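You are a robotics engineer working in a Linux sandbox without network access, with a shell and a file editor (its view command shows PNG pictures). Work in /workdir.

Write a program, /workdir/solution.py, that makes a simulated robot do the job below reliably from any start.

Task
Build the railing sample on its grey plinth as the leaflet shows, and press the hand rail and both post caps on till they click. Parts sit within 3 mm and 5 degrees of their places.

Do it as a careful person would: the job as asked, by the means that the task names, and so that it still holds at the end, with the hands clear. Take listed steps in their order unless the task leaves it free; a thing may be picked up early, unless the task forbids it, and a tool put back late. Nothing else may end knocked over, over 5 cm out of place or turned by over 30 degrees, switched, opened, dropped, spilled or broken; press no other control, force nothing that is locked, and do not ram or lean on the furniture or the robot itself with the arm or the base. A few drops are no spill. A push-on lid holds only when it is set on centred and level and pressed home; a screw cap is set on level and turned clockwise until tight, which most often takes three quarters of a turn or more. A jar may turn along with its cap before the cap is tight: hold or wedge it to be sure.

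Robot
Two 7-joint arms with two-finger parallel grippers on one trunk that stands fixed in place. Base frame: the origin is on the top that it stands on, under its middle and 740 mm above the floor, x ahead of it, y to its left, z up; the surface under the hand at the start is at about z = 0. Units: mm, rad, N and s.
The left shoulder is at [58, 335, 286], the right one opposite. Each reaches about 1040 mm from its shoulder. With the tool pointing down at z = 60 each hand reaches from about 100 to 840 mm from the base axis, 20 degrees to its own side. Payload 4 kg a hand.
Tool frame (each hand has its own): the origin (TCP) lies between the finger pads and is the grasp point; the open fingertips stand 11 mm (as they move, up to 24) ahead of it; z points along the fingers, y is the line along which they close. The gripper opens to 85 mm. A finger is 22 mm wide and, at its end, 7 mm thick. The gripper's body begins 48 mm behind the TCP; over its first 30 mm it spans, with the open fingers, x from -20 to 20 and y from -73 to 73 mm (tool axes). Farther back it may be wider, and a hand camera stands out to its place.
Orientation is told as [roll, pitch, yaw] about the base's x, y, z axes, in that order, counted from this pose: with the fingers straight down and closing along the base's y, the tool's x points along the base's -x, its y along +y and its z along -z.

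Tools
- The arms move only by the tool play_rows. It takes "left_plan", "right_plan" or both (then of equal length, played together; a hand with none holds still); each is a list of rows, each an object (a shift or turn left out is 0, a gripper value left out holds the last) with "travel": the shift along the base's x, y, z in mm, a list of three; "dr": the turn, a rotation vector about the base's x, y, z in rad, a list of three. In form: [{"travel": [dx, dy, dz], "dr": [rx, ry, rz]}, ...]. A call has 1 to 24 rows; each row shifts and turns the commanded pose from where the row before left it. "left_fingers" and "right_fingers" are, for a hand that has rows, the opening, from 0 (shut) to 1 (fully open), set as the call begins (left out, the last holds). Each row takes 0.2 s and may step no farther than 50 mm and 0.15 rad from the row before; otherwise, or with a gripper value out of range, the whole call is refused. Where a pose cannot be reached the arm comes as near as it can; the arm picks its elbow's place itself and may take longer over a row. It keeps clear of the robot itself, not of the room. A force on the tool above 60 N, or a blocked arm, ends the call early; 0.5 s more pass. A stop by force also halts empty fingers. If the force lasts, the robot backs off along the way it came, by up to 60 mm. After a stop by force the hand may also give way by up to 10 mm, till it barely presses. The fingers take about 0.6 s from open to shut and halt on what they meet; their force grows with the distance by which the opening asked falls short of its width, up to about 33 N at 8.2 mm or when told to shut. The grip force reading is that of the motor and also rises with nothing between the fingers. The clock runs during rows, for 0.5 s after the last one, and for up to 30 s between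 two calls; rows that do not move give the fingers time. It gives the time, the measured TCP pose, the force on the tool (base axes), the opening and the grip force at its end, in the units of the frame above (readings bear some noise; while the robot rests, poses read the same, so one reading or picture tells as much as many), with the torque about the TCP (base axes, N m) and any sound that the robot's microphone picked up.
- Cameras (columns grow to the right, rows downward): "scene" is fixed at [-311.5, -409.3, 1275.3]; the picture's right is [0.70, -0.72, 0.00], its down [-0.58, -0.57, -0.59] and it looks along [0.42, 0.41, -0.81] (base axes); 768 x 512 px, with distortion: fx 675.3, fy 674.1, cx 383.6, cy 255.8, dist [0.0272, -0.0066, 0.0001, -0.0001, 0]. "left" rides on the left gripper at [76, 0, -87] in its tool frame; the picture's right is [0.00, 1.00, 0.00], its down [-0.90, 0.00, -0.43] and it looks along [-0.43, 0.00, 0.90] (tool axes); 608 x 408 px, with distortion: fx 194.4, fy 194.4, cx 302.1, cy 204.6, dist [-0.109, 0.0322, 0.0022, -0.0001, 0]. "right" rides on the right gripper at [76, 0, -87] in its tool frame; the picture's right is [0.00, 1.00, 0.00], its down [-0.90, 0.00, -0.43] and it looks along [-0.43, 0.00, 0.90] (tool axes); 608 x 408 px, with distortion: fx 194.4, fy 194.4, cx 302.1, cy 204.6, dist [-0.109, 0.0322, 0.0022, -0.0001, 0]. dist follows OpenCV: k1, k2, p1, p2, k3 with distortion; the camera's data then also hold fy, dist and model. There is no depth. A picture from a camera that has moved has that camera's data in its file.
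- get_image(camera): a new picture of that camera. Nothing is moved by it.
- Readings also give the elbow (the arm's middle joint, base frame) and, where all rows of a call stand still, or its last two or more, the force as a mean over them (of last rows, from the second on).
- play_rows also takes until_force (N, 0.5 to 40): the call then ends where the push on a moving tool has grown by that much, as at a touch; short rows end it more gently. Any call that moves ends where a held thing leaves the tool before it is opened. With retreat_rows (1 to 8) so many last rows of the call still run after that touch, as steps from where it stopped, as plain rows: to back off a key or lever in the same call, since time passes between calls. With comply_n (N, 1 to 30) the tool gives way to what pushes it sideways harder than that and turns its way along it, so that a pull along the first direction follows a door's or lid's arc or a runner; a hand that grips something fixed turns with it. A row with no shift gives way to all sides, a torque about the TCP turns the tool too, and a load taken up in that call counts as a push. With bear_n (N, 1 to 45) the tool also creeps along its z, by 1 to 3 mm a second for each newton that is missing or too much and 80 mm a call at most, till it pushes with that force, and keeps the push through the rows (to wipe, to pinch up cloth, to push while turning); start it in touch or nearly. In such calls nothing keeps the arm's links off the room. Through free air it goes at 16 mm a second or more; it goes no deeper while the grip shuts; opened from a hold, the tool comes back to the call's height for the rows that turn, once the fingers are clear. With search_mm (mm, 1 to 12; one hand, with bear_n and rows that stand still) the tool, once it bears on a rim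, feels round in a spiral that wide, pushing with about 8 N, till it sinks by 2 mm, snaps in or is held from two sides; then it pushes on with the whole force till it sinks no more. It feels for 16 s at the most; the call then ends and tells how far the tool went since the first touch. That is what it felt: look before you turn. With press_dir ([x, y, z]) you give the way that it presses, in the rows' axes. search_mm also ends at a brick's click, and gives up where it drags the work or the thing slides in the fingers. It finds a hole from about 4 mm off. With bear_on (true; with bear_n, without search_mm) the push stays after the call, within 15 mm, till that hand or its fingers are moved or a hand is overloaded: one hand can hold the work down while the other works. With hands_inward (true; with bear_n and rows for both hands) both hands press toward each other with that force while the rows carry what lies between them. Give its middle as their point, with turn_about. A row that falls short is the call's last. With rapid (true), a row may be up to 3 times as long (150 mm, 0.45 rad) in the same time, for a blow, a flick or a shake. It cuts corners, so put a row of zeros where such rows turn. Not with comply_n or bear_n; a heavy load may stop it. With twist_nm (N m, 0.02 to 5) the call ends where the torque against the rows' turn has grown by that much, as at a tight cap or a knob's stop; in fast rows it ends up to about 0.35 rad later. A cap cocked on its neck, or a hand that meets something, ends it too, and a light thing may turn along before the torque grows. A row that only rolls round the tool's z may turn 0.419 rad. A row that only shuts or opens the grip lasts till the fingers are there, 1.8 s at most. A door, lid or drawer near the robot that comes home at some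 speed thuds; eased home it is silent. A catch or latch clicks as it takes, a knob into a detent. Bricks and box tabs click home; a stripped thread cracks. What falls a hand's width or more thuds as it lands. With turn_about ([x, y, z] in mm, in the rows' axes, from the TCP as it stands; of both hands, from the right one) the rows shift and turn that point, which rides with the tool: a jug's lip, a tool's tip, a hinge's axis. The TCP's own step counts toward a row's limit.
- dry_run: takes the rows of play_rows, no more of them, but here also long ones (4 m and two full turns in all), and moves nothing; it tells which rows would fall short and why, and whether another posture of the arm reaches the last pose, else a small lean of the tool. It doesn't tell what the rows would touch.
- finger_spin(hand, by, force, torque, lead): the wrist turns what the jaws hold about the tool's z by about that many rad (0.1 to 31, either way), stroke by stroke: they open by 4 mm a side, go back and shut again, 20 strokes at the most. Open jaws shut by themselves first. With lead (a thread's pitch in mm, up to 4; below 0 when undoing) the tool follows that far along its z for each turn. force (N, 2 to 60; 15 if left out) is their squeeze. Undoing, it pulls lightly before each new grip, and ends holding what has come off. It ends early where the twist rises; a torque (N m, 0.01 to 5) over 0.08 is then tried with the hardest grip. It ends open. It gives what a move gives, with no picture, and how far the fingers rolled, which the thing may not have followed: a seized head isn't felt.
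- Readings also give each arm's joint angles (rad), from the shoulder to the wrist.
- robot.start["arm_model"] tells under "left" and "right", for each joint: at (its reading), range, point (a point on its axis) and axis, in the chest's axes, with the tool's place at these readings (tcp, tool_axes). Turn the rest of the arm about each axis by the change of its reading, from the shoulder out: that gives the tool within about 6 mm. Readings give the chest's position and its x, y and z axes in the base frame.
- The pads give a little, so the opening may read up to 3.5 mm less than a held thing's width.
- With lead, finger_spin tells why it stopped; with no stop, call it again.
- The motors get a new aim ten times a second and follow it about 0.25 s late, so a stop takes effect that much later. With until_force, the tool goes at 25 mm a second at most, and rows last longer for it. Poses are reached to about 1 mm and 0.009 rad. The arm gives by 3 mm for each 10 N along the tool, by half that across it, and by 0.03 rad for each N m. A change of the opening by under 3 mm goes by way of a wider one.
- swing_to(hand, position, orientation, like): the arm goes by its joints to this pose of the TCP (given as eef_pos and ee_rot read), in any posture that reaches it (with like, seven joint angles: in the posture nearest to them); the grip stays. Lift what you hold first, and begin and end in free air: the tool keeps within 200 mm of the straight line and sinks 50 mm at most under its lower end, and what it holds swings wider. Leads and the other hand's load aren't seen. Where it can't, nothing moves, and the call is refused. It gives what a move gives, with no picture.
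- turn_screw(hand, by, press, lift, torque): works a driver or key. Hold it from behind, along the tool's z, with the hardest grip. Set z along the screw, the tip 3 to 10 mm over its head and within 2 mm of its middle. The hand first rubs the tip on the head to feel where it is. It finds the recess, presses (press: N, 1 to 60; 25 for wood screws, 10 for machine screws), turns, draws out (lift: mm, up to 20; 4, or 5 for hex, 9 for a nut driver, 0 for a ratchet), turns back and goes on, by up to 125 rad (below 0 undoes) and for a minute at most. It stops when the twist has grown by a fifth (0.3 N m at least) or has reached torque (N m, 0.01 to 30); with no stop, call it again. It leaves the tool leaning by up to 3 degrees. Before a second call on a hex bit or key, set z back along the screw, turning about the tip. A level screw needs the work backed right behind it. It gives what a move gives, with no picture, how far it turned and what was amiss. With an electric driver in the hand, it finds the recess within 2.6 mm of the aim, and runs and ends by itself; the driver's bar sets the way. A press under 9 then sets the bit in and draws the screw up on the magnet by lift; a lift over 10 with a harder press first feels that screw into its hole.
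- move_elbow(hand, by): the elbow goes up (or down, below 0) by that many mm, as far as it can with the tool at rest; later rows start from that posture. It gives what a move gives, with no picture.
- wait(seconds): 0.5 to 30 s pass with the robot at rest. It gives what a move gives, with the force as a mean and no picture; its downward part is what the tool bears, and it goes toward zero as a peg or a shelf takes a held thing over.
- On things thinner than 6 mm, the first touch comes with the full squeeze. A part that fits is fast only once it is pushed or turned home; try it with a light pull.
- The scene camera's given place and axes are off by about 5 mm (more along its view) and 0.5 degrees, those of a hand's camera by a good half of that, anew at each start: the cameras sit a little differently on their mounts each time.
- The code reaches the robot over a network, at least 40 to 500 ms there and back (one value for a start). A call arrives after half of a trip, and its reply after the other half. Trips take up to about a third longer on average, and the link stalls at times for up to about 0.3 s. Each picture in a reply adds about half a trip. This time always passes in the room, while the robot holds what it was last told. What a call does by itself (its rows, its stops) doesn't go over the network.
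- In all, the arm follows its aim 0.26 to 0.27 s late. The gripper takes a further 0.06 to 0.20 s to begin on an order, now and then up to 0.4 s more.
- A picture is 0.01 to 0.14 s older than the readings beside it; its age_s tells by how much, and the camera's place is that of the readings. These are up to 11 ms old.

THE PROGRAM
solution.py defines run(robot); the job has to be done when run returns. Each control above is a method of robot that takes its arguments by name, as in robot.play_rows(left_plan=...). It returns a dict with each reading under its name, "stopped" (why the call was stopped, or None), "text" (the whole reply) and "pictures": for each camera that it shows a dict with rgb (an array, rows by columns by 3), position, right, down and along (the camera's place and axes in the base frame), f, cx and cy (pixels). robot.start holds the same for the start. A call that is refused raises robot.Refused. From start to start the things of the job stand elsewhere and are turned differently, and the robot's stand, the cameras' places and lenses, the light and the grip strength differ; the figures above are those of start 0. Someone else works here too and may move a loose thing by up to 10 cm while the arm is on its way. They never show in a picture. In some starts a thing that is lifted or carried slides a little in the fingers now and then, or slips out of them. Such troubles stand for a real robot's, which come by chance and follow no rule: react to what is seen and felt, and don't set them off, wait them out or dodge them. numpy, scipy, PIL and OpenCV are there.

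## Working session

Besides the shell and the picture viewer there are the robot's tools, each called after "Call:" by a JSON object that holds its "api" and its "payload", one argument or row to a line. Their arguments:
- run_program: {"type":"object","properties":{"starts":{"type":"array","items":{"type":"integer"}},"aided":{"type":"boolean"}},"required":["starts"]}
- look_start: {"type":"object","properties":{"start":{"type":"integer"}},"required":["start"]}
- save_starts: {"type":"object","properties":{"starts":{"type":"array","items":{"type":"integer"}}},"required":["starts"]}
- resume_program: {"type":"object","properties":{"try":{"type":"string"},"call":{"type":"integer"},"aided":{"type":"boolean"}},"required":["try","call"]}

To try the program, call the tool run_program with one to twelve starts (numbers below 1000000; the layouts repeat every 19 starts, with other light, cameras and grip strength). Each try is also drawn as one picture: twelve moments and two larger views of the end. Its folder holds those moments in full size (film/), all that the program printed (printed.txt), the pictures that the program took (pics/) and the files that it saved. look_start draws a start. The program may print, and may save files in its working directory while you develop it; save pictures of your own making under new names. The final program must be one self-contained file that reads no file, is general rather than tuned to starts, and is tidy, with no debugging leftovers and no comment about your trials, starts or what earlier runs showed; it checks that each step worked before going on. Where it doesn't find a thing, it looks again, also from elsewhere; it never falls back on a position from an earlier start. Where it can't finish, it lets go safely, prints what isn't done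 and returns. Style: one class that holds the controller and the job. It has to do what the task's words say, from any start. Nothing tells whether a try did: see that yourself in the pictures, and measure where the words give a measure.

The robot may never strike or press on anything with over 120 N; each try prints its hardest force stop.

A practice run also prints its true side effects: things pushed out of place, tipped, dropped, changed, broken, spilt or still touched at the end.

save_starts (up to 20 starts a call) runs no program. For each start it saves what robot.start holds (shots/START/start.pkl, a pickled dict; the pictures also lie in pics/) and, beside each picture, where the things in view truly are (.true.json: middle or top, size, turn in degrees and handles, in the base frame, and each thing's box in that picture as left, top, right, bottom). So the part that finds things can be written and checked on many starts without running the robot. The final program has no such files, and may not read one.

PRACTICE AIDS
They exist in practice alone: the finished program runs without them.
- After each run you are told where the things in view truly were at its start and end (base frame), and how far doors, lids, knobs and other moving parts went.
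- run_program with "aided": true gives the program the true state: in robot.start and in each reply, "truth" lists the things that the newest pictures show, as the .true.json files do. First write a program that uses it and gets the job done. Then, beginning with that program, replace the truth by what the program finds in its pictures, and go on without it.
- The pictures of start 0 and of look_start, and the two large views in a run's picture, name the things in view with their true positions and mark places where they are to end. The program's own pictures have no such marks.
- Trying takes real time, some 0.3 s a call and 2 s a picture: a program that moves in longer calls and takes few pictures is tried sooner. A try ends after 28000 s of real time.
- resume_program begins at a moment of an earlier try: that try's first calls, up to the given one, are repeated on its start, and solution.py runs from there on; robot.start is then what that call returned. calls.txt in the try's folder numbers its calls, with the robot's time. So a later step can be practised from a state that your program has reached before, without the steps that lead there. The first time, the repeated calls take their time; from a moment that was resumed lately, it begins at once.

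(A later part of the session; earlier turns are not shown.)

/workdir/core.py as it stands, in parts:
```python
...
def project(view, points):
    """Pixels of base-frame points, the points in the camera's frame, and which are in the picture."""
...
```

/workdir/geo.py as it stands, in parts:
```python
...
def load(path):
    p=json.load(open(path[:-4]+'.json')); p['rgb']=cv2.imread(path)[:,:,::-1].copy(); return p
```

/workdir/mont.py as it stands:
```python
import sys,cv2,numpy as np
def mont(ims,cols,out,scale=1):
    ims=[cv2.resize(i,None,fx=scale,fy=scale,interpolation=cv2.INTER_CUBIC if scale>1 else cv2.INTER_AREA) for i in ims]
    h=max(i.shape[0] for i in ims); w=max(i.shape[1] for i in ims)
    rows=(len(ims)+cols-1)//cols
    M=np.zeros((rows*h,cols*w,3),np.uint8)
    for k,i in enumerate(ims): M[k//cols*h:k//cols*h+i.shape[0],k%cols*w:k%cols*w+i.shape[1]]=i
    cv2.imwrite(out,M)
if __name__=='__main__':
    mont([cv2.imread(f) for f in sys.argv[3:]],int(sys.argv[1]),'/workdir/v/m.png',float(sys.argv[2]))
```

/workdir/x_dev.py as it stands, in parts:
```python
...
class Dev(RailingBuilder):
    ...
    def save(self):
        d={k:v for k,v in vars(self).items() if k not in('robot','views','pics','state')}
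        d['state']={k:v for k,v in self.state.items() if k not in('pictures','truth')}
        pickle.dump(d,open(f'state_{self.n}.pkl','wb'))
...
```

```bash
cd /workdir && cat t38.py; grep -E "^(PICK|TROUBLE|DRAG|LOOK|FOUND|SETDOWN|DROP|TIP)" runs/031_start119/log.txt | tail -42 | cut -c1-170 | head -30;  grep -E "^(PICK|TROUBLE|DRAG|LOOK|FOUND|SETDOWN|DROP|TIP)" runs/031_start116/log.txt | grep -A14 "DROP bottom"| cut -c1-170; ls runs/031_start116/look* runs/031_start119/look* | tr '\n' ' '
```

```text
from dv import *
run=sys.argv[1]; n=sys.argv[2]; spot=np.array([float(x) for x in sys.argv[3:6]])
V,area,T=pickle.load(open(f'runs/{run}/look_{n}.pkl','rb')); ims=[]
for v in sorted(V,key=lambda v:math.dist(v.camera[:3,3],spot))[:6]:
    u=project(v,spot)[0].astype(int).clip((80,80),(528,328)); im=cv2.resize((v.image[u[1]-80:u[1]+80,u[0]-80:u[0]+80,::-1]*1.2).clip(0,255).astype(np.uint8),None,fx=2.6,fy=2.6,interpolation=cv2.INTER_CUBIC); ims.append(im)
mont(ims,3,'v/m.png',1)
LOOK #544 [[388.0, -78.0]]
TROUBLE #593 in recovery not to be found: cap
LOOK #594 [[388.0, -78.0]]
TROUBLE #648 in recovery not to be found: cap
LOOK #649 [[388.0, -78.0]]
FOUND []
TROUBLE #695 no cap is to be found
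LOOK #696 [[388.0, -78.0]]
FOUND []
TROUBLE #750 no cap is to be found
LOOK #751 [[388.0, -78.0]]
FOUND []
TROUBLE #797 no cap is to be found
LOOK #798 [[388.0, -78.0]]
FOUND [('cap', '(404.8 -483.0 27.5)', '(0.0 1.0 -0.2)')]
PICK #852 cap right (404.3 -498.0 30.6) pitch 1.18 open 70 70 to (387.5 -80.1 243.6) cost 7.1 cpu 164
TROUBLE #855 the cap is not where it was at (405.1 -475.3 91.1)
LOOK #856 [[404.0, -498.0]]
TROUBLE #899 in recovery not to be found: cap
LOOK #900 [[404.0, -498.0]]
TROUBLE #943 in recovery not to be found: cap
LOOK #944 [[404.0, -498.0]]
FOUND []
TROUBLE #988 no cap is to be found
LOOK #989 [[404.0, -498.0]]
FOUND [('cap', '(573.3 -698.0 24.1)', '(-0.0 0.8 -0.5)')]
TROUBLE #1007 no grasp suits the cap
LOOK #1008 [[574.0, -711.0]]
TROUBLE #1026 in recovery not to be found: cap
LOOK #1027 [[574.0, -711.0]]
DROP bottom rail (384.7 65.6 90.6)
TROUBLE #288 test drop at (385.4 64.5 121.9)
LOOK #289 [[385.0, 66.0]]
TROUBLE #337 in recovery not to be found: bottom rail
LOOK #338 [[385.0, 66.0]]
TROUBLE #393 in recovery not to be found: bottom rail
LOOK #394 [[385.0, 66.0]]
FOUND [('bottom rail', '(397.9 36.6 65.1)', '(0.0 -0.0 1.0)')]
PICK #402 bottom rail right (397.9 36.7 51.6) pitch 0.0 open 44 44 to (383.8 68.3 51.9) cost 1.3 cpu 103
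TROUBLE #407 the bottom rail has been moved at (397.8 36.7 180.2)
PICK #408 bottom rail right (385.3 65.2 51.9) pitch 0.0 open 44 44 to (383.8 68.3 51.9) cost 0.2 cpu 104
PICK #435 baluster right (342.2 -297.3 8.0) pitch 0.0 open 30 30 to (385.0 -24.8 56.9) cost 0.4 cpu 105
PICK #454 baluster right (414.0 -304.3 8.0) pitch 0.0 open 30 30 to (384.5 6.5 57.2) cost 0.4 cpu 107
PICK #481 baluster right (449.8 -307.6 8.0) pitch 0.0 open 30 30 to (384.0 37.5 57.3) cost 0.4 cpu 108
PICK #507 baluster right (378.1 -301.0 8.0) pitch 0.0 open 30 30 to (383.8 68.2 57.3) cost 0.4 cpu 110
runs/031_start116/look_1025.pkl runs/031_start116/look_1034.pkl runs/031_start116/look_1050.pkl runs/031_start116/look_1072.pkl runs/031_start116/look_1083.pkl runs/031_start116/look_1091.pkl runs/031_start116/look_1126.pkl runs/031_start116/look_1135.pkl runs/031_start116/look_1151.pkl runs/031_start116/look_1173.pkl runs/031_start116/look_1184.pkl runs/031_start116/look_1192.pkl runs/031_start116/look_1227.pkl runs/031_start116/look_1236.pkl runs/031_start116/look_1252.pkl runs/031_start116/look_1274.pkl runs/031_start116/look_1285.pkl runs/031_start116/look_1293.pkl runs/031_start116/look_1328.pkl runs/031_start116/look_159.pkl runs/031_start116/look_297.pkl runs/031_start116/look_313.pkl runs/031_start116/look_337.pkl runs/031_start116/look_348.pkl runs/031_start116/look_356.pkl runs/031_start116/look_393.pkl runs/031_start116/look_402.pkl runs/031_start116/look_50.pkl runs/031_start116/look_628.pkl runs/031_start116/look_644.pkl runs/031_start116/look_667.pkl runs/031_start116/look_678.pkl runs/031_start116/look_686.pkl runs/031_start116/look_722.pkl runs/031_start116/look_731.pkl runs/031_start116/look_747.pkl runs/031_start116/look_769.pkl runs/031_start116/look_780.pkl runs/031_start116/look_788.pkl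 runs/031_start116/look_823.pkl runs/031_start116/look_832.pkl runs/031_start116/look_848.pkl runs/031_start116/look_870.pkl runs/031_start116/look_881.pkl runs/031_start116/look_889.pkl runs/031_start116/look_924.pkl runs/031_start116/look_93.pkl runs/031_start116/look_933.pkl runs/031_start116/look_949.pkl runs/031_start116/look_971.pkl runs/031_start116/look_982.pkl runs/031_start116/look_990.pkl runs/031_start119/look_1007.pkl runs/031_start119/look_1012.pkl runs/031_start119/look_1018.pkl runs/031_start119/look_1026.pkl runs/031_start119/look_1033.pkl runs/031_start119/look_1037.pkl runs/031_start119/look_1049.pkl runs/031_start119/look_1054.pkl runs/031_start119/look_1060.pkl runs/031_start119/look_1068.pkl runs/031_start119/look_107.pkl runs/031_start119/look_1075.pkl runs/031_start119/look_1089.pkl runs/031_start119/look_1101.pkl runs/031_start119/look_1113.pkl runs/031_start119/look_1124.pkl runs/031_start119/look_1132.pkl runs/031_start119/look_1157.pkl runs/031_start119/look_302.pkl runs/031_start119/look_552.pkl runs/031_start119/look_572.pkl runs/031_start119/look_593.pkl runs/031_start119/look_605.pkl runs/031_start119/look_613.pkl runs/031_start119/look_648.pkl runs/031_start119/look_657.pkl runs/031_start119/look_673.pkl runs/031_start119/look_695.pkl runs/031_start119/look_707.pkl runs/031_start119/look_715.pkl runs/031_start119/look_750.pkl runs/031_start119/look_759.pkl runs/031_start119/look_775.pkl runs/031_start119/look_797.pkl runs/031_start119/look_809.pkl runs/031_start119/look_817.pkl runs/031_start119/look_852.pkl runs/031_start119/look_864.pkl runs/031_start119/look_880.pkl runs/031_start119/look_899.pkl runs/031_start119/look_910.pkl runs/031_start119/look_918.pkl runs/031_start119/look_943.pkl runs/031_start119/look_952.pkl runs/031_start119/look_969.pkl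 runs/031_start119/look_988.pkl runs/031_start119/look_999.pkl 
```

```bash
cd /workdir && sed -n 330,420p src/c_vision.py; cat src/d_find.py
```

```text
# ---------------------------------------------------------------------------- finding things on the table

def camera_pose(picture):
    left, _, right = np.linalg.svd(np.c_[picture["right"], picture["down"], picture["along"]])
    return pose(picture["position"], left @ right)


def table_colour(rgb):
    """The table is the greenest thing in any picture of the work."""
    colours = cv2.blur(rgb, (5, 5))[::3, ::3].reshape(-1, 3).astype(float)
    greenness = colours[:, 1] / (colours[:, 0] + 0.3 * colours[:, 2] + 20)
    return np.median(colours[greenness > np.percentile(greenness, 85)], axis=0)


def is_table(colours):
    red, green, blue = np.moveaxis(colours, -1, 0) + 1
    return (green > 38) & (green < 170) & (red / green < 1.2 - green / 1000) & (np.abs(blue / green - 0.96) < 0.17)


def measure_room(views):
    """How far the table goes ahead and to the left, and the boxes of the table and of the walls that stand there."""
    grid = np.mgrid[0:1500:4, -600:1500:4, 0:1].reshape(3, -1).T.astype(float)
    green = []
    for view in views:
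        pixels, local, inside = project(view, grid)
        patches = ndimage.label(ndimage.binary_opening(is_table(cv2.blur(view.image, (3, 3))), np.ones((5, 5))))[0]
        mask = ((np.bincount(patches.ravel()) > 600)[patches] & (patches > 0)).astype(np.float32)
        sharp = np.linalg.norm(local, axis=1) < 4 * view.focal[0]
        green.append(grid[inside & sharp & (look_up(mask, pixels) > 0.5)])
    far_x, far_y = np.percentile(np.vstack(green)[:, :2], 99.9, axis=0)
    return far_x, far_y, np.array([slab(-100, 0, 2000), slab(0, 1500, 50, 2000, at=(far_x + 50, 0)),
                                   slab(0, 1500, 2000, 50, at=(0, far_y + 50))])


def unblocked(view, solid, flat=()):
    """The pixels that show neither the robot, nor one of the solid things, nor an edge of one of the flat ones."""
    height, width = view.image.shape[:2]
    pixels = np.mgrid[2.5:height:6, 2.5:width:6][::-1].transpose(1, 2, 0)
    matrix = np.array([[view.focal[0], 0, view.centre[0]], [0, view.focal[1], view.centre[1]], [0, 0, 1]])
    rays = cv2.undistortPoints(pixels.reshape(-1, 1, 2), matrix, view.dist)[:, 0]
    far = apply(view.camera, np.c_[rays, np.ones(len(rays))] * 3000)
    boxes = np.vstack([view.own_boxes, grown(boxes_of(solid), 4)])
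    blocked = np.concatenate([hidden(view.camera[:3, 3], part, boxes) for part in np.array_split(far, 8)])
    mask = cv2.resize(1 - blocked.reshape(pixels.shape[:2]).astype(np.float32), (width, height)) > 0.9
    mask, boxes = cv2.erode(mask.astype(np.float32), np.ones((5, 5))), boxes_of(flat)
    for thing in flat:
        for pixel in visible_edges(view, thing, boxes).pixels:
            cv2.circle(mask, np.round(pixel).astype(int).tolist(), 3, 0, -1)
    return mask


def search_area(low, high):
    """A grid over the table: its first corner, and its numbers of rows and columns."""
    return (*low, *(4 * np.ceil((np.subtract(high, low)) / (4 * CELL)).astype(int)))


def uncovered(area, boxes):
    """The grid's cells that lie under none of the boxes."""
    mask = np.ones(area[2:], np.uint8)
    for corners in corners_of(boxes)[..., :2]:
        cv2.fillConvexPoly(mask, cv2.convexHull(np.round((corners - area[:2]) / CELL).astype(np.int32)[:, ::-1]), 0)
    return mask > 0


def plan_view(view, area, z):
    """The picture as it lies on the level plane at height z, and how sharply it shows each cell."""
    x0, y0, rows, columns = area
    coarse = (np.mgrid[0:rows // 4, 0:columns // 4].transpose(1, 2, 0) * 4 + 1.5) * CELL + (x0, y0)
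    points = np.dstack([coarse, np.full(coarse.shape[:2], z)])
    pixels, local, inside = project(view, points)
    distance = np.linalg.norm(local, axis=-1)
    sharpness = (view.focal[0] / distance) ** 2 * np.maximum(view.camera[2, 3] - z, 0) / distance
    weight = inside * np.minimum(sharpness, 1) ** 2
    grid = cv2.resize(pixels.astype(np.float32), (columns, rows))
    weight = cv2.resize(cv2.erode(weight.astype(np.float32), np.ones((2, 2))), (columns, rows))
    image, shown = (cv2.remap(picture, grid, None, cv2.INTER_LINEAR) for picture in (view.image, view.open))
    return image, weight * shown


def plan_maps(views, area, z):
    """What the views agree on at height z: edges (cosine and sine of twice their bearing), bare table, black."""
    total, weights = np.zeros((4, *area[2:]), np.float32), 1e-4
    for view in views:
        image, weight = plan_view(view, area, z)
        gx, gy = (cv2.Sobel(image, cv2.CV_32F, dx, 1 - dx, scale=1 / (8 * CELL)) for dx in (0, 1))
        xx, yy, xy = (cv2.transform(product, np.ones((1, 3))) for product in (gx * gx, gy * gy, gx * gy))
        scale = 1 / (cv2.dilate(xx + yy, np.ones((3, 3))) + 15)
        total += np.array([(xx - yy) * scale, 2 * xy * scale, is_table(image), image[..., 1] < 50]) * weight
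        weights = weights + weight
    return np.array([cv2.GaussianBlur(part / weights, (0, 0), 0.7) for part in total])


def evenly(points, count):
    return points[np.unique(np.linspace(0, len(points) - 1, count).astype(int))]


def template(shape, rest):
    """Points on the edges that show from above with their bearings, points in the body, and points round it."""
    points, tangents, boxes = apply(rest, shape.points), shape.tangents @ rest[:3, :3].T, placed(shape.boxes, rest)
    facing = (shape.normals @ rest[:3, :3].T)[..., 2]
    keep = np.where(shape.smooth, facing[:, 0] * facing[:, 1] < 0, facing.max(1) > 0.3) & (np.abs(tangents[:, 2]) < 0.9)
    keep &= ~hidden(UP * 5000, points, boxes)
    edges = np.c_[points, np.arctan2(tangents[:, 1], tangents[:, 0]) + math.pi / 2][keep]
    low = points[points[:, 2] < points[:, 2].min() + 25, :2]
    half, middle = np.ptp(low, axis=0) / 2 + 7, (low.max(0) + low.min(0)) / 2
    steps = np.linspace(-0.8, 0.8, 5)
    ring = np.array([point for s in steps for e in (-1, 1) for point in ((s, e), (e, s))]) * half + middle
    return evenly(edges, 60), evenly(apply(rest, shape.inner), 21), np.c_[ring, np.zeros(len(ring))]


def likely_places(kind, rest, maps_at, area, free, yaws, count):
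    """The places on the table, with a yaw in the given range, that match the plan maps best, as (score, place)."""
    edges, body, ring = template(SHAPES[kind], rest)
    points = np.vstack([edges[:, :3], body, ring])
    levels = np.where(points[:, 2] < 45, np.round(points[:, 2] / 4.5) * 4.5, np.round(points[:, 2] / 9) * 9)
    radius = np.linalg.norm(points[:, :2], axis=1).max()
    pad = int(radius / CELL) + 2
    maps = {z: np.pad(maps_at(z), ((0, 0), (pad, pad), (pad, pad))) for z in set(levels)}
    x0, y0, rows, columns = area
    factors = np.zeros((len(points), 4))
    factors[len(edges):-len(ring), 2:] = np.array([-1, kind == "baluster"]) / len(body)
    factors[-len(ring):, 2] = 0.4 / len(ring)
    best, best_yaw = np.zeros((2, rows, columns), np.float32)
    for yaw in np.linspace(*yaws, int((yaws[1] - yaws[0]) * radius / 5) + 2, endpoint=False):
        bearings = 2 * (edges[:, 3] + yaw)
        factors[:len(edges), :2] = np.c_[np.cos(bearings), np.sin(bearings)] / len(edges)
        cells = np.round((points @ turn(UP * yaw).T)[:, :2] / CELL).astype(int) + pad
        score = np.zeros((rows, columns), np.float32)
        for n, channel in zip(*np.nonzero(factors)):
            i, j = cells[n]
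            cv2.scaleAdd(maps[levels[n]][channel, i:i + rows, j:j + columns], factors[n, channel], score, score)
        best_yaw[score > best] = yaw
        np.maximum(best, score, best)
    best *= free
    peaks = np.argwhere((best == ndimage.maximum_filter(best, 9)) & (best > 0.1))
    peaks = sorted(peaks, key=lambda cell: -best[tuple(cell)])[:count]
    return [(best[i, j], pose((x0 + i * CELL, y0 + j * CELL, 0), yaw=best_yaw[i, j])) for i, j in peaks]


def evidence(thing, views, others):
    """How well the pictures bear a pose out.

    Gives how much of the part could be seen, the share of its edges that are there (support),
    that less the share through which the table shows (presence), that less a wrong colour (merit),
    and the sum of what speaks for the pose less what speaks against it (votes).
    """
    boxes = boxes_of([thing, *others])
    inner = apply(thing.pose, thing.shape.inner)
    found, seen, colours, trust = 0.0, 1e-6, [np.zeros((1, 3))], [np.full(1, 1e-9)]
    for view in views:
        edges = visible_edges(view, thing, boxes)
        if len(edges.points) < 4:
            continue
        offset, strength = match_edges(view, edges, 3)
        weight = edges.weight * np.where(edges.outline, 1, 0.5) * (view.focal[0] / edges.range).clip(0, 1)
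        found += weight @ (np.exp(-(offset / 1.3) ** 2) * np.clip(strength / 6 - 0.3, 0, 1))
        seen += weight.sum()
        pixels, local, shown = project(view, inner)
        if shown.any():
            around = np.vstack([boxes[len(thing.shape.boxes):], view.own_boxes])
            shown[shown] = ~hidden(view.camera[:3, 3], inner[shown], around)
            colours.append(look_up(view.image, pixels[shown]))
            trust.append((view.focal[0] / local[shown, 2]).clip(0, 1) ** 2)
    colours, trust = np.vstack(colours), np.concatenate(trust)
    colour = np.average(colours, axis=0, weights=trust) + 1
    red, green, blue = np.log(colour / KIT[thing.kind][1])
    tint = math.hypot((red - green) / 0.07, (blue - green) / 0.09)
    off_colour = math.hypot(green / 0.35, 0 if thing.kind == "baluster" else tint)  # glossy black takes any tint
    presence = found / seen - 0.5 * np.average(is_table(colours), weights=trust)
    return SimpleNamespace(seen=seen, support=found / seen, presence=presence, votes=(presence - 0.4) * seen,
                           merit=presence - 0.15 * max(off_colour - 1.5, 0))


def nearest_views(views, thing):
    return sorted(views, key=lambda view: distance(view.camera, thing.pose))[:7]


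def is_long(thing):
    return np.ptp(thing.shape.points[:, 0]) > 200


def sidesteps(thing):
    """Poses a little to either side of a long thing, since a fit can catch on a shadow or a rounded edge."""
    return [nudged(thing.pose, side * np.cross(UP, thing.pose[:3, 0])) for side in (-4, -2, 2, 4) if is_long(thing)]


def placed_lengthwise(thing, views, others, count):
    """A thing's pose, but shifted along its length if it is a long one and the views clearly speak for that."""
    trials = [changed(thing, pose=thing.pose @ pose((k * HOLE_PITCH / 4, 0, 0)), doubt=LENGTHWISE,
                      doubt_axes=thing.pose[:3, :3]) for k in range(-count, count + 1) if is_long(thing)]
    for trial in trials:
        refine([trial], views, others)
    return max([thing] + trials, key=lambda trial: evidence(trial, views, others).votes + 4 * (trial is thing)).pose


def detail_votes(thing, views, others):
    """How the views speak for the details that tell a part's sides apart: a sleeve's brackets, a rail's holes."""
    x, y, _ = np.abs(thing.shape.points).T
    details = x > 21.95 if thing.kind == "sleeve" else (x < 120) & (y < 13) & (thing.kind in DRILLED)
    shape = changed(thing.shape, lengths=thing.shape.lengths * details)
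    return evidence(changed(thing, shape=shape), views, others).votes


def landmarks(view, thing, others):
    """Where the view shows a held part's edges, weighted by how well each would show a downward slide."""
    edges = visible_edges(view, thing, boxes_of([thing, *others]))
    if len(edges.points) < 4:
        return None
    offset, strength = match_edges(view, edges, 3)
    weight = edges.weight * np.abs(edges.gradient[:, 2]) * np.clip(strength / 6 - 0.3, 0, 1) / (1 + edges.outline)
    return changed(edges, pixels=edges.pixels + edges.normals * offset[:, None], weight=weight)


def still_there(view, marks):
    """The share of the landmarks that a later view of the same camera shows on the same pixels."""
    offset, strength = match_edges(view, marks, 2.5)
    there = np.exp(-(offset / 1.2) ** 2) * np.clip(strength / 3 - 0.3, 0, 1)
    return marks.weight @ there / (marks.weight.sum() + 0.1)


def clutter_boxes(views, area, free):
    """Boxes over all that stands on the free cells, as high as no view shows bare table through it."""
    top, standing = np.zeros(area[2:]), free
    for z, above in ((3, 30), (30, 60), (60, 110), (110, 180), (180, 290)):
        plans = [plan_view(view, area, z) for view in views]
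        if z == 3:
            standing = standing & np.any([weight > 0.002 for _, weight in plans], axis=0)
        bare = np.any([ndimage.binary_erosion(is_table(image)) & (weight > 0) for image, weight in plans], axis=0)
        standing = ndimage.binary_opening(standing & ~bare, np.ones((5, 5)))
        top[standing] = above
    boxes = []
    for i, j in itertools.product(range(0, area[2], 24), range(0, area[3], 24)):
        cells = np.argwhere(top[i:i + 24, j:j + 24]) + (i, j)
        if len(cells):
            half, middle = (np.ptp(cells, axis=0) + 1) * CELL / 2, (cells.max(0) + cells.min(0)) * CELL / 2 + area[:2]
            boxes.append(slab(0, top[i:i + 24, j:j + 24].max(), *half, at=middle))
    return np.reshape(boxes, (-1, 15))
```

```bash
cd /workdir && python t38.py 031_start116 297 385 66 60 && cp v/m.png v/m1.png && python t38.py 031_start116 628 385 100 180 && cp v/m.png v/m2.png && python t38.py 031_start119 552 388 -78 230 && cp v/m.png v/m3.png; grep -E "^DROP" runs/031_start119/log.txt
```

```text
DROP block (432.5 141.4 83.8)
DROP baluster (492.5 -67.4 33.8)
DROP cap (387.6 -77.7 276.5)
```

View /workdir/v/m1.png

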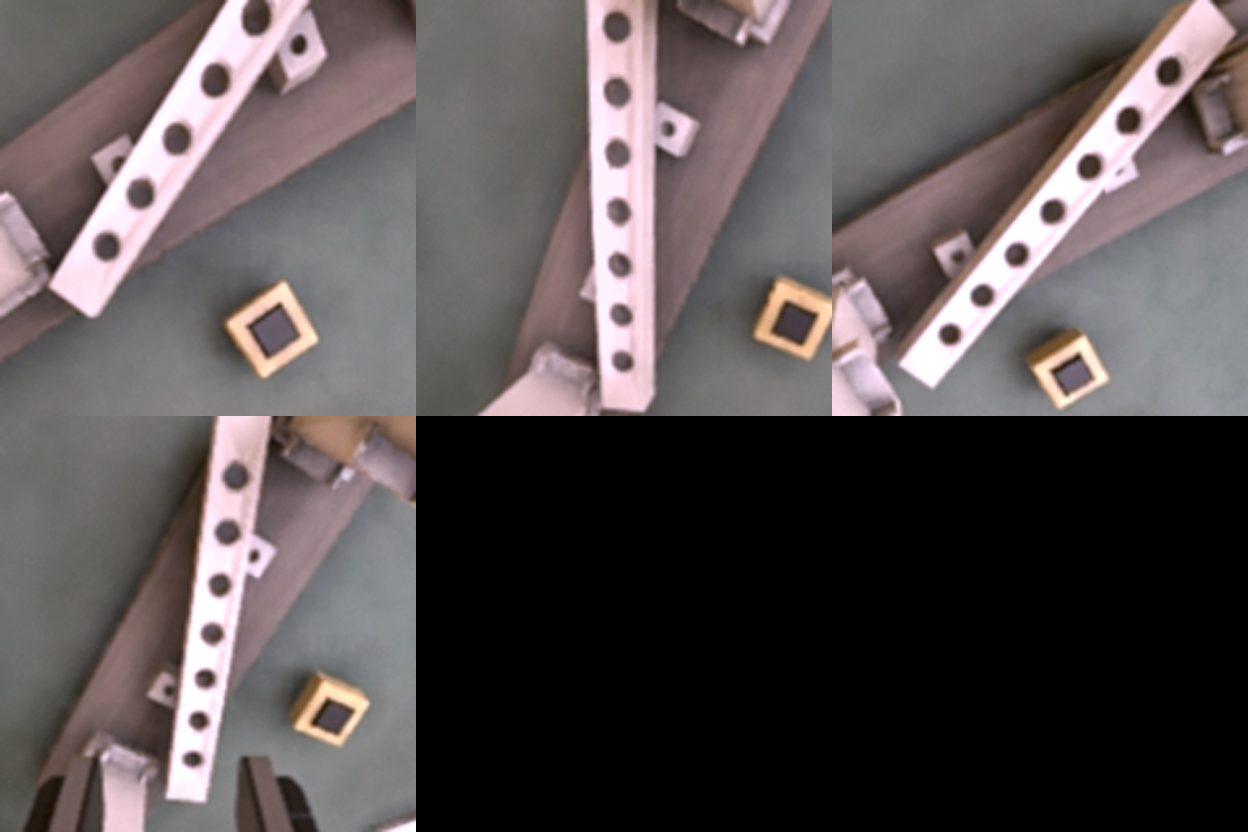

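View /workdir/v/m2.png

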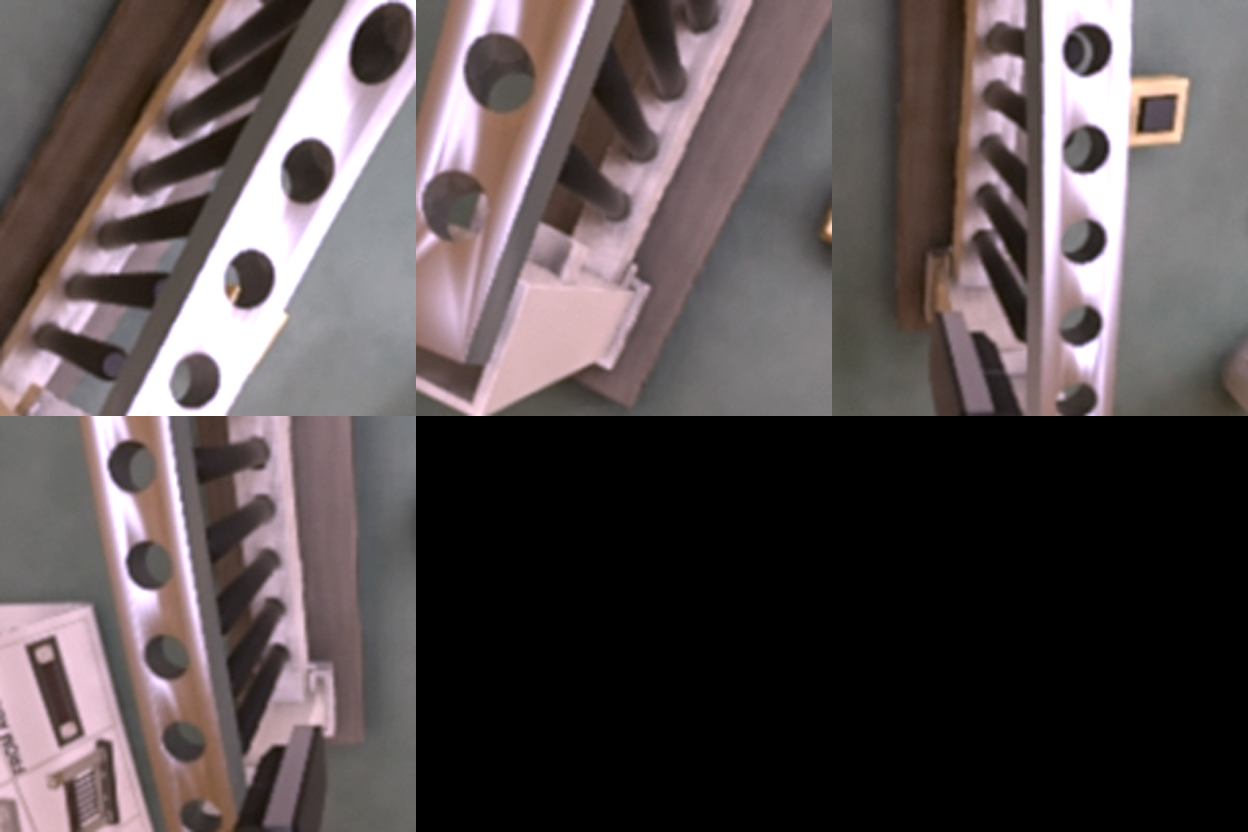

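View /workdir/v/m3.png

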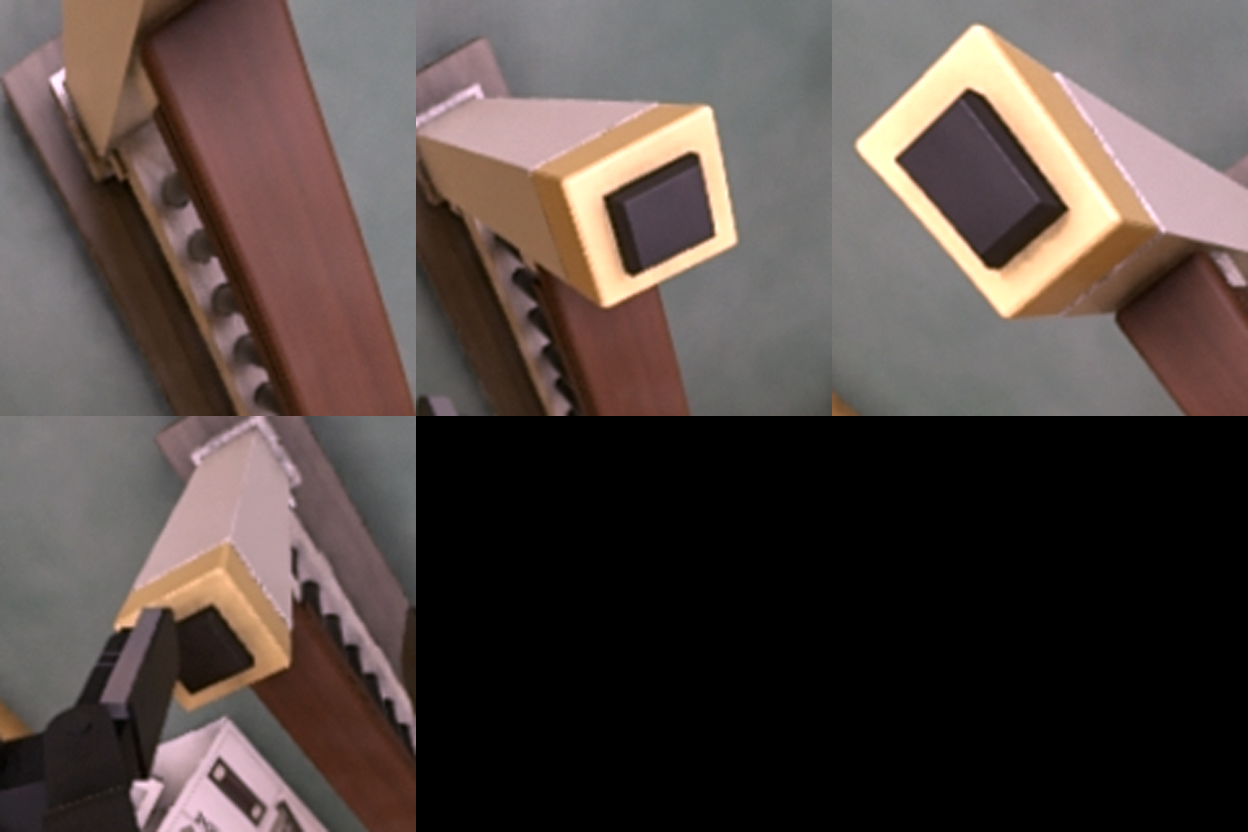

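```bash
cd /workdir && ls runs/031_start119/film; python - <<'E'
from PIL import Image
import glob
p=sorted(glob.glob('runs/031_start119/film/*.png'))
W=Image.new('RGB',(1536,1024))
for i,f in enumerate(p[-4:]): W.paste(Image.open(f).convert('RGB').resize((768,512)),(768*(i%2),512*(i//2)))
W.save('v/m.png')
E
```

```text
00_0s.png
01_69s.png
02_153s.png
03_215s.png
04_335s.png
05_518s.png
06_804s.png
07_1047s.png
08_1287s.png
09_1512s.png
10_1865s.png
11_2271s.png
```

View /workdir/v/m.png

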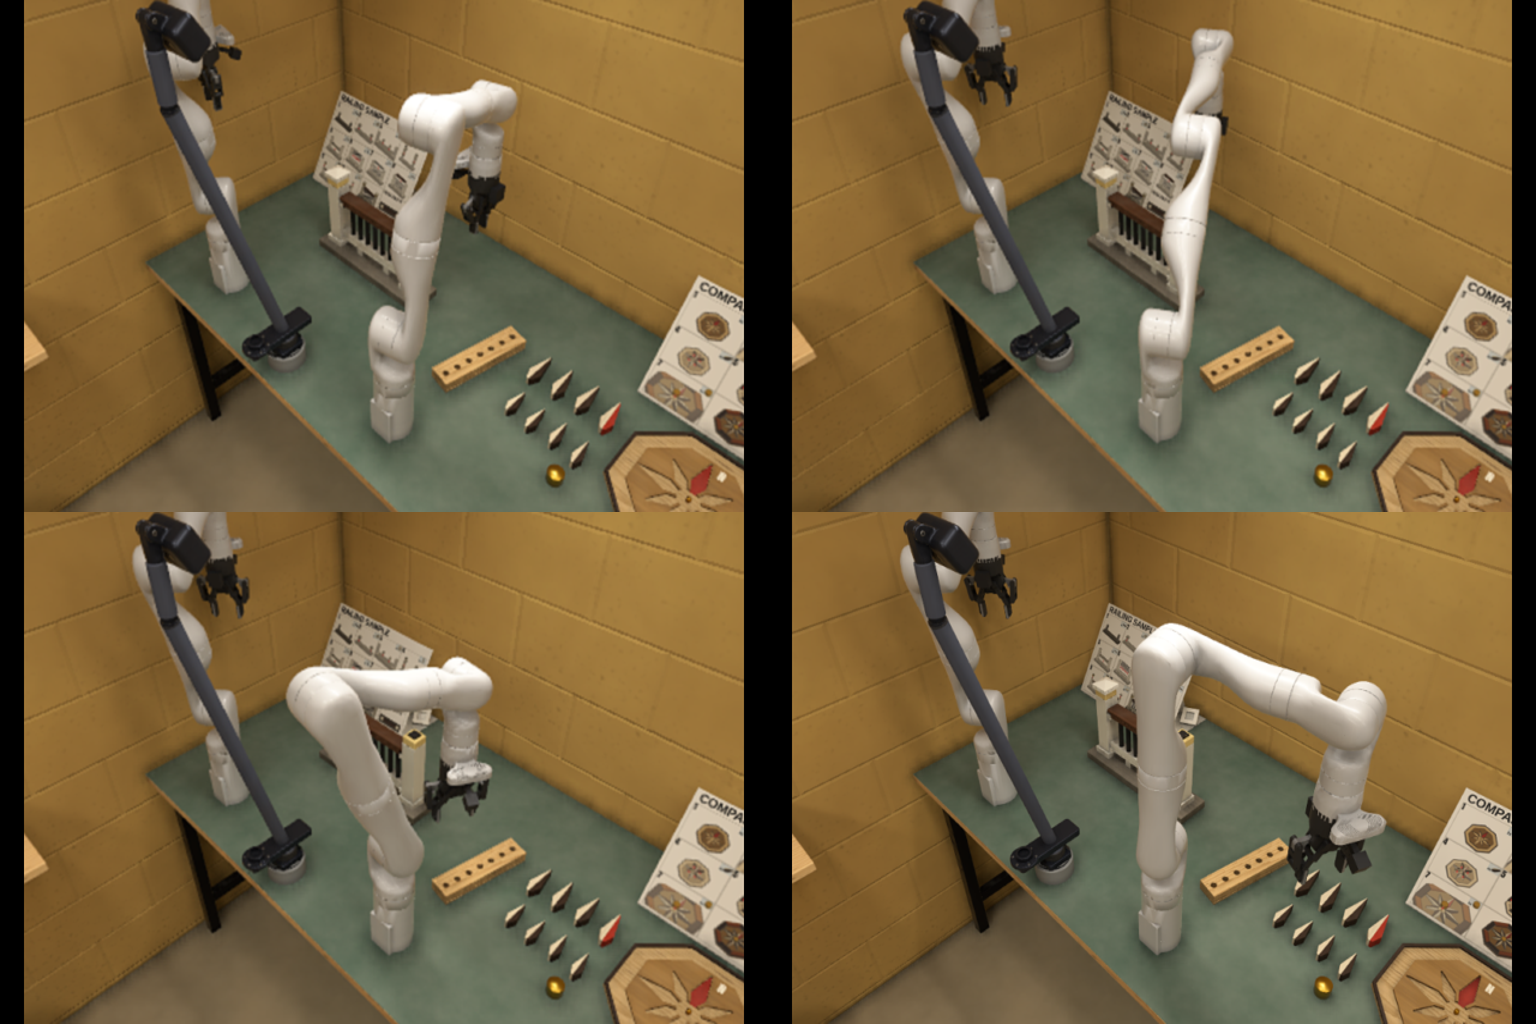

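```bash
cd /workdir && cat > t62.py <<'E'
from dv import *
ims=[]
for run,n,spot in (('031_start120',203,(387,470,50)),('031_start122',283,(387,170,50)),('031_start125',184,(387,70,50))):
    V,area,T=pickle.load(open(f'runs/{run}/look_{n}.pkl','rb')); spot=np.array(spot,float)
    for v in sorted(V,key=lambda v:math.dist(v.camera[:3,3],spot))[:3]:
        u=project(v,spot)[0].astype(int).clip((70,70),(538,338)); ims.append(cv2.resize((v.image[u[1]-70:u[1]+70,u[0]-70:u[0]+70,::-1]*1.2).clip(0,255).astype(np.uint8),None,fx=2.6,fy=2.6,interpolation=cv2.INTER_CUBIC))
mont(ims,3,'v/m.png',1)
E
python t62.py; grep -A32 "PICK #184" runs/031_start125/log.txt | cut -c1-170
```

```text
PICK #184 bottom rail left (369.0 84.5 28.0) pitch 0.0 open 35.0 44 to (387.0 69.9 51.8) cost 0.8 cpu 36
  #185 411s  l fingers=35 > (270.9 86.1 289.6) F(0.1 -0.3 -0.1) w 34.4 
  #186 413s sw l  > (369.4 84.2 156.2) F(1.9 -0.2 0.8) w 34.4 
  #187 fit bottom rail (-0.0 -0.2 0.0)(0.0 0.0 -0.0) sup 0.87 gaps 0.00 seen 133
LOCATE #187 bottom rail (-0.0 -0.2 0.0)(0.0 0.0 -0.0) 20.6
  #188 418s  l uf=6 d=(-0.2 -0.1 -70.0) > (369.1 84.4 86.1) F(-0.5 -0.1 0.5) w 34.4 
  #189 420s  l uf=5 d=(0.0 0.0 -28.2) > (369.4 84.2 58.0) F(-0.6 0.5 0.2) w 34.4 
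  #190 421s  l fingers=0 > (369.2 84.4 58.0) F(0.2 0.1 -0.8) w 28.2 
  #191 fit bottom rail (-0.1 -0.2 0.0)(0.1 0.6 0.1) sup 0.66 gaps 0.00 seen 96
  #192 423s  l uf=15 d=(0.0 0.0 14.0) > (368.8 84.5 71.7) F(0.5 -0.4 -2.4) w 28.2 
  #193 430s  l d=(18.3 -14.4 34.2) > (387.3 69.4 106.0) F(0.6 0.5 -2.0) w 28.2 
  #194 434s  l d=(-0.1 0.1 170.6) > (387.7 70.2 277.2) F(0.1 -1.0 -2.3) w 28.2 
  #195 442s  l uf=4 d=(0.0 0.0 -171.0) > (386.6 70.1 106.1) F(-0.9 -0.7 -2.0) w 28.2 
HOLD #196 bottom rail still 0.93 False (0.0 0.0 0.0)(0.0 0.0 0.0)
  #196 fit plinth (0.1 0.1 -0.2)(0.0 0.0 -0.1) sup 0.80 gaps 0.00 seen 128
  #197 443s  l uf=6 d=(-0.1 0.1 -0.2) > (386.6 70.0 106.6) F(-0.3 -0.9 -2.8) w 28.2 
  #198 448s  l uf=4 d=(-0.1 0.0 0.0) > (387.5 69.7 106.3) F(0.1 0.6 -2.6) w 28.2 
  #199 450s  l uf=6 d=(0.0 0.0 -6.0) > (387.0 70.2 99.1) F(0.2 0.0 -3.1) w 28.2 
  #200 451s  l uf=6 d=(-0.0 -0.1 0.6) > (387.4 69.7 99.8) F(0.6 1.2 -1.7) w 28.2 
  #201 452s  l uf=6 d=(-0.4 0.4 -0.1) > (386.4 69.5 99.9) F(-0.3 -1.2 -2.8) w 28.2 
  #202 455s  l uf=2 d=(0.6 0.6 -24.2) > (386.9 69.9 89.3) F(0.3 -0.4 -0.8) w 28.2 TOUCH
HOLD #203 bottom rail still 0.94 False (0.0 0.0 0.0)(0.0 0.0 0.0)
  #204 457s  l uf=4 d=(0.1 1.5 2.5) > (386.6 71.6 91.8) F(0.4 0.3 -2.0) w 28.2 
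  #205 460s  l uf=2 d=(0.0 0.0 -8.5) > (386.9 71.7 82.7) F(-0.2 -0.3 -2.0) w 28.2 
PROBE #205 bottom rail at 7.6 True (1.3 0.0 0.0)(0.0 -0.0 -0.0)
  #206 462s  l uf=2 d=(0.0 0.0 -7.6) > (386.8 71.7 81.9) F(-0.1 -0.7 -2.3) w 28.2 TOUCH
  #207 464s  l uf=10 d=(0.2 -0.3 -11.2) > (387.0 71.3 81.9) F(-0.4 0.2 -1.9) w 28.2 TOUCH
INSERT #207 bottom rail True (-0.1 -0.1 0.2)(-0.1 -0.0 0.0) clicked False
  #208 465s  l fingers=44 > (386.5 71.6 81.7) F(-0.4 0.3 1.2) w 44.8 
  #209 467s  l d=(-0.5 0.3 59.8) > (386.3 71.7 142.4) F(0.1 0.3 -0.6) w 44.8 
  #210 fit bottom rail (-0.6 0.4 0.5)(0.2 0.3 0.0) sup 0.85 gaps 0.00 seen 145
  #210 fit plinth (0.1 -0.2 0.1)(-0.0 0.0 0.1) sup 0.82 gaps 0.00 seen 155
SITS #210 bottom rail (0.5 0.6 0.4)(0.2 0.3 -0.0) True
```

View /workdir/v/m.png

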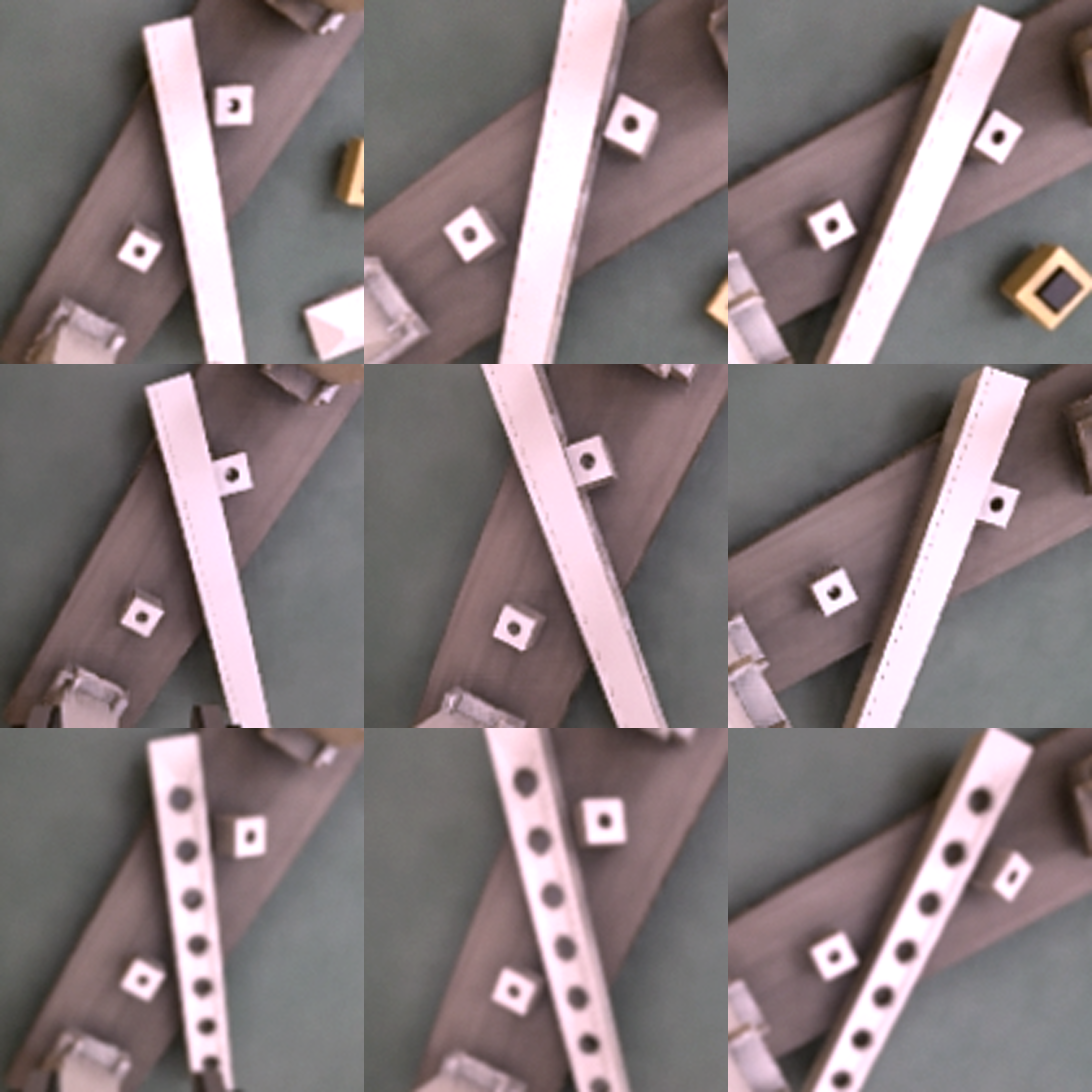

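```bash
cd /workdir; ls; wc -l src/*.py; cat build.py
```

```text
__pycache__
base.py
build.py
chk_end.png
chk_last.png
cn.py
core.py
devshapes.py
dv.py
e1.py
e2.py
e3.py
e4.py
e5.py
ed.py
ex.py
ex2.py
geo.py
kin0.py
m1.pkl
m1.py
m2.pkl
m2.py
m3.py
m4.pkl
m4.py
mont.py
p1.py
pics
runs
shots
solution.py
solution_v9_final.py
src
src_old
src_v10
src_v2
src_v3
src_v4
src_v5
src_v6
src_v7
src_v8
src_v9
st.py
start0
t1.py
t10.py
t11.py
t12.py
t13.py
t14.py
t15.py
t16.py
t17.py
t18.py
t19.py
t2.py
t20.py
t21.py
t22.py
t23.py
t24.py
t25.py
t26.py
t27.py
t28.py
t29.py
t3.py
t30.py
t31.py
t32.py
t33.py
t34.py
t35.py
t36.py
t37.py
t38.py
t4.py
t40.py
t41.py
t42.py
t43.py
t44.py
t45.py
t46.py
t47.py
t48.py
t49.py
t5.py
t50.py
t51.py
t52.py
t53.py
t54.py
t55.py
t56.py
t57.py
t6.py
t60.py
t61.py
t62.py
t7.py
t8.py
t9.py
v
x_data.py
x_dev.py
x_noise.py
x_survey.py
x_t.py
   100 src/a_head.py
   308 src/b_shapes.py
   148 src/c_vision.py
   239 src/d_find.py
   186 src/e_arm.py
   224 src/f_motion.py
   307 src/g_seeing.py
   258 src/h_plan.py
   366 src/i_handle.py
  2136 total
import sys,glob,os
s=''.join(open(p).read() for p in sorted(glob.glob('/workdir/src/*.py')))
open('/workdir/core.py','w').write(s)
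if len(sys.argv)>1: s+='\n\n'+open(sys.argv[1]).read().replace('@RESUME@','/workdir/runs/'+sys.argv[2] if len(sys.argv)>2 else '').replace('@CHAOS@',os.environ.get('CHAOS','0'))
open('/workdir/solution.py','w').write(s)
```

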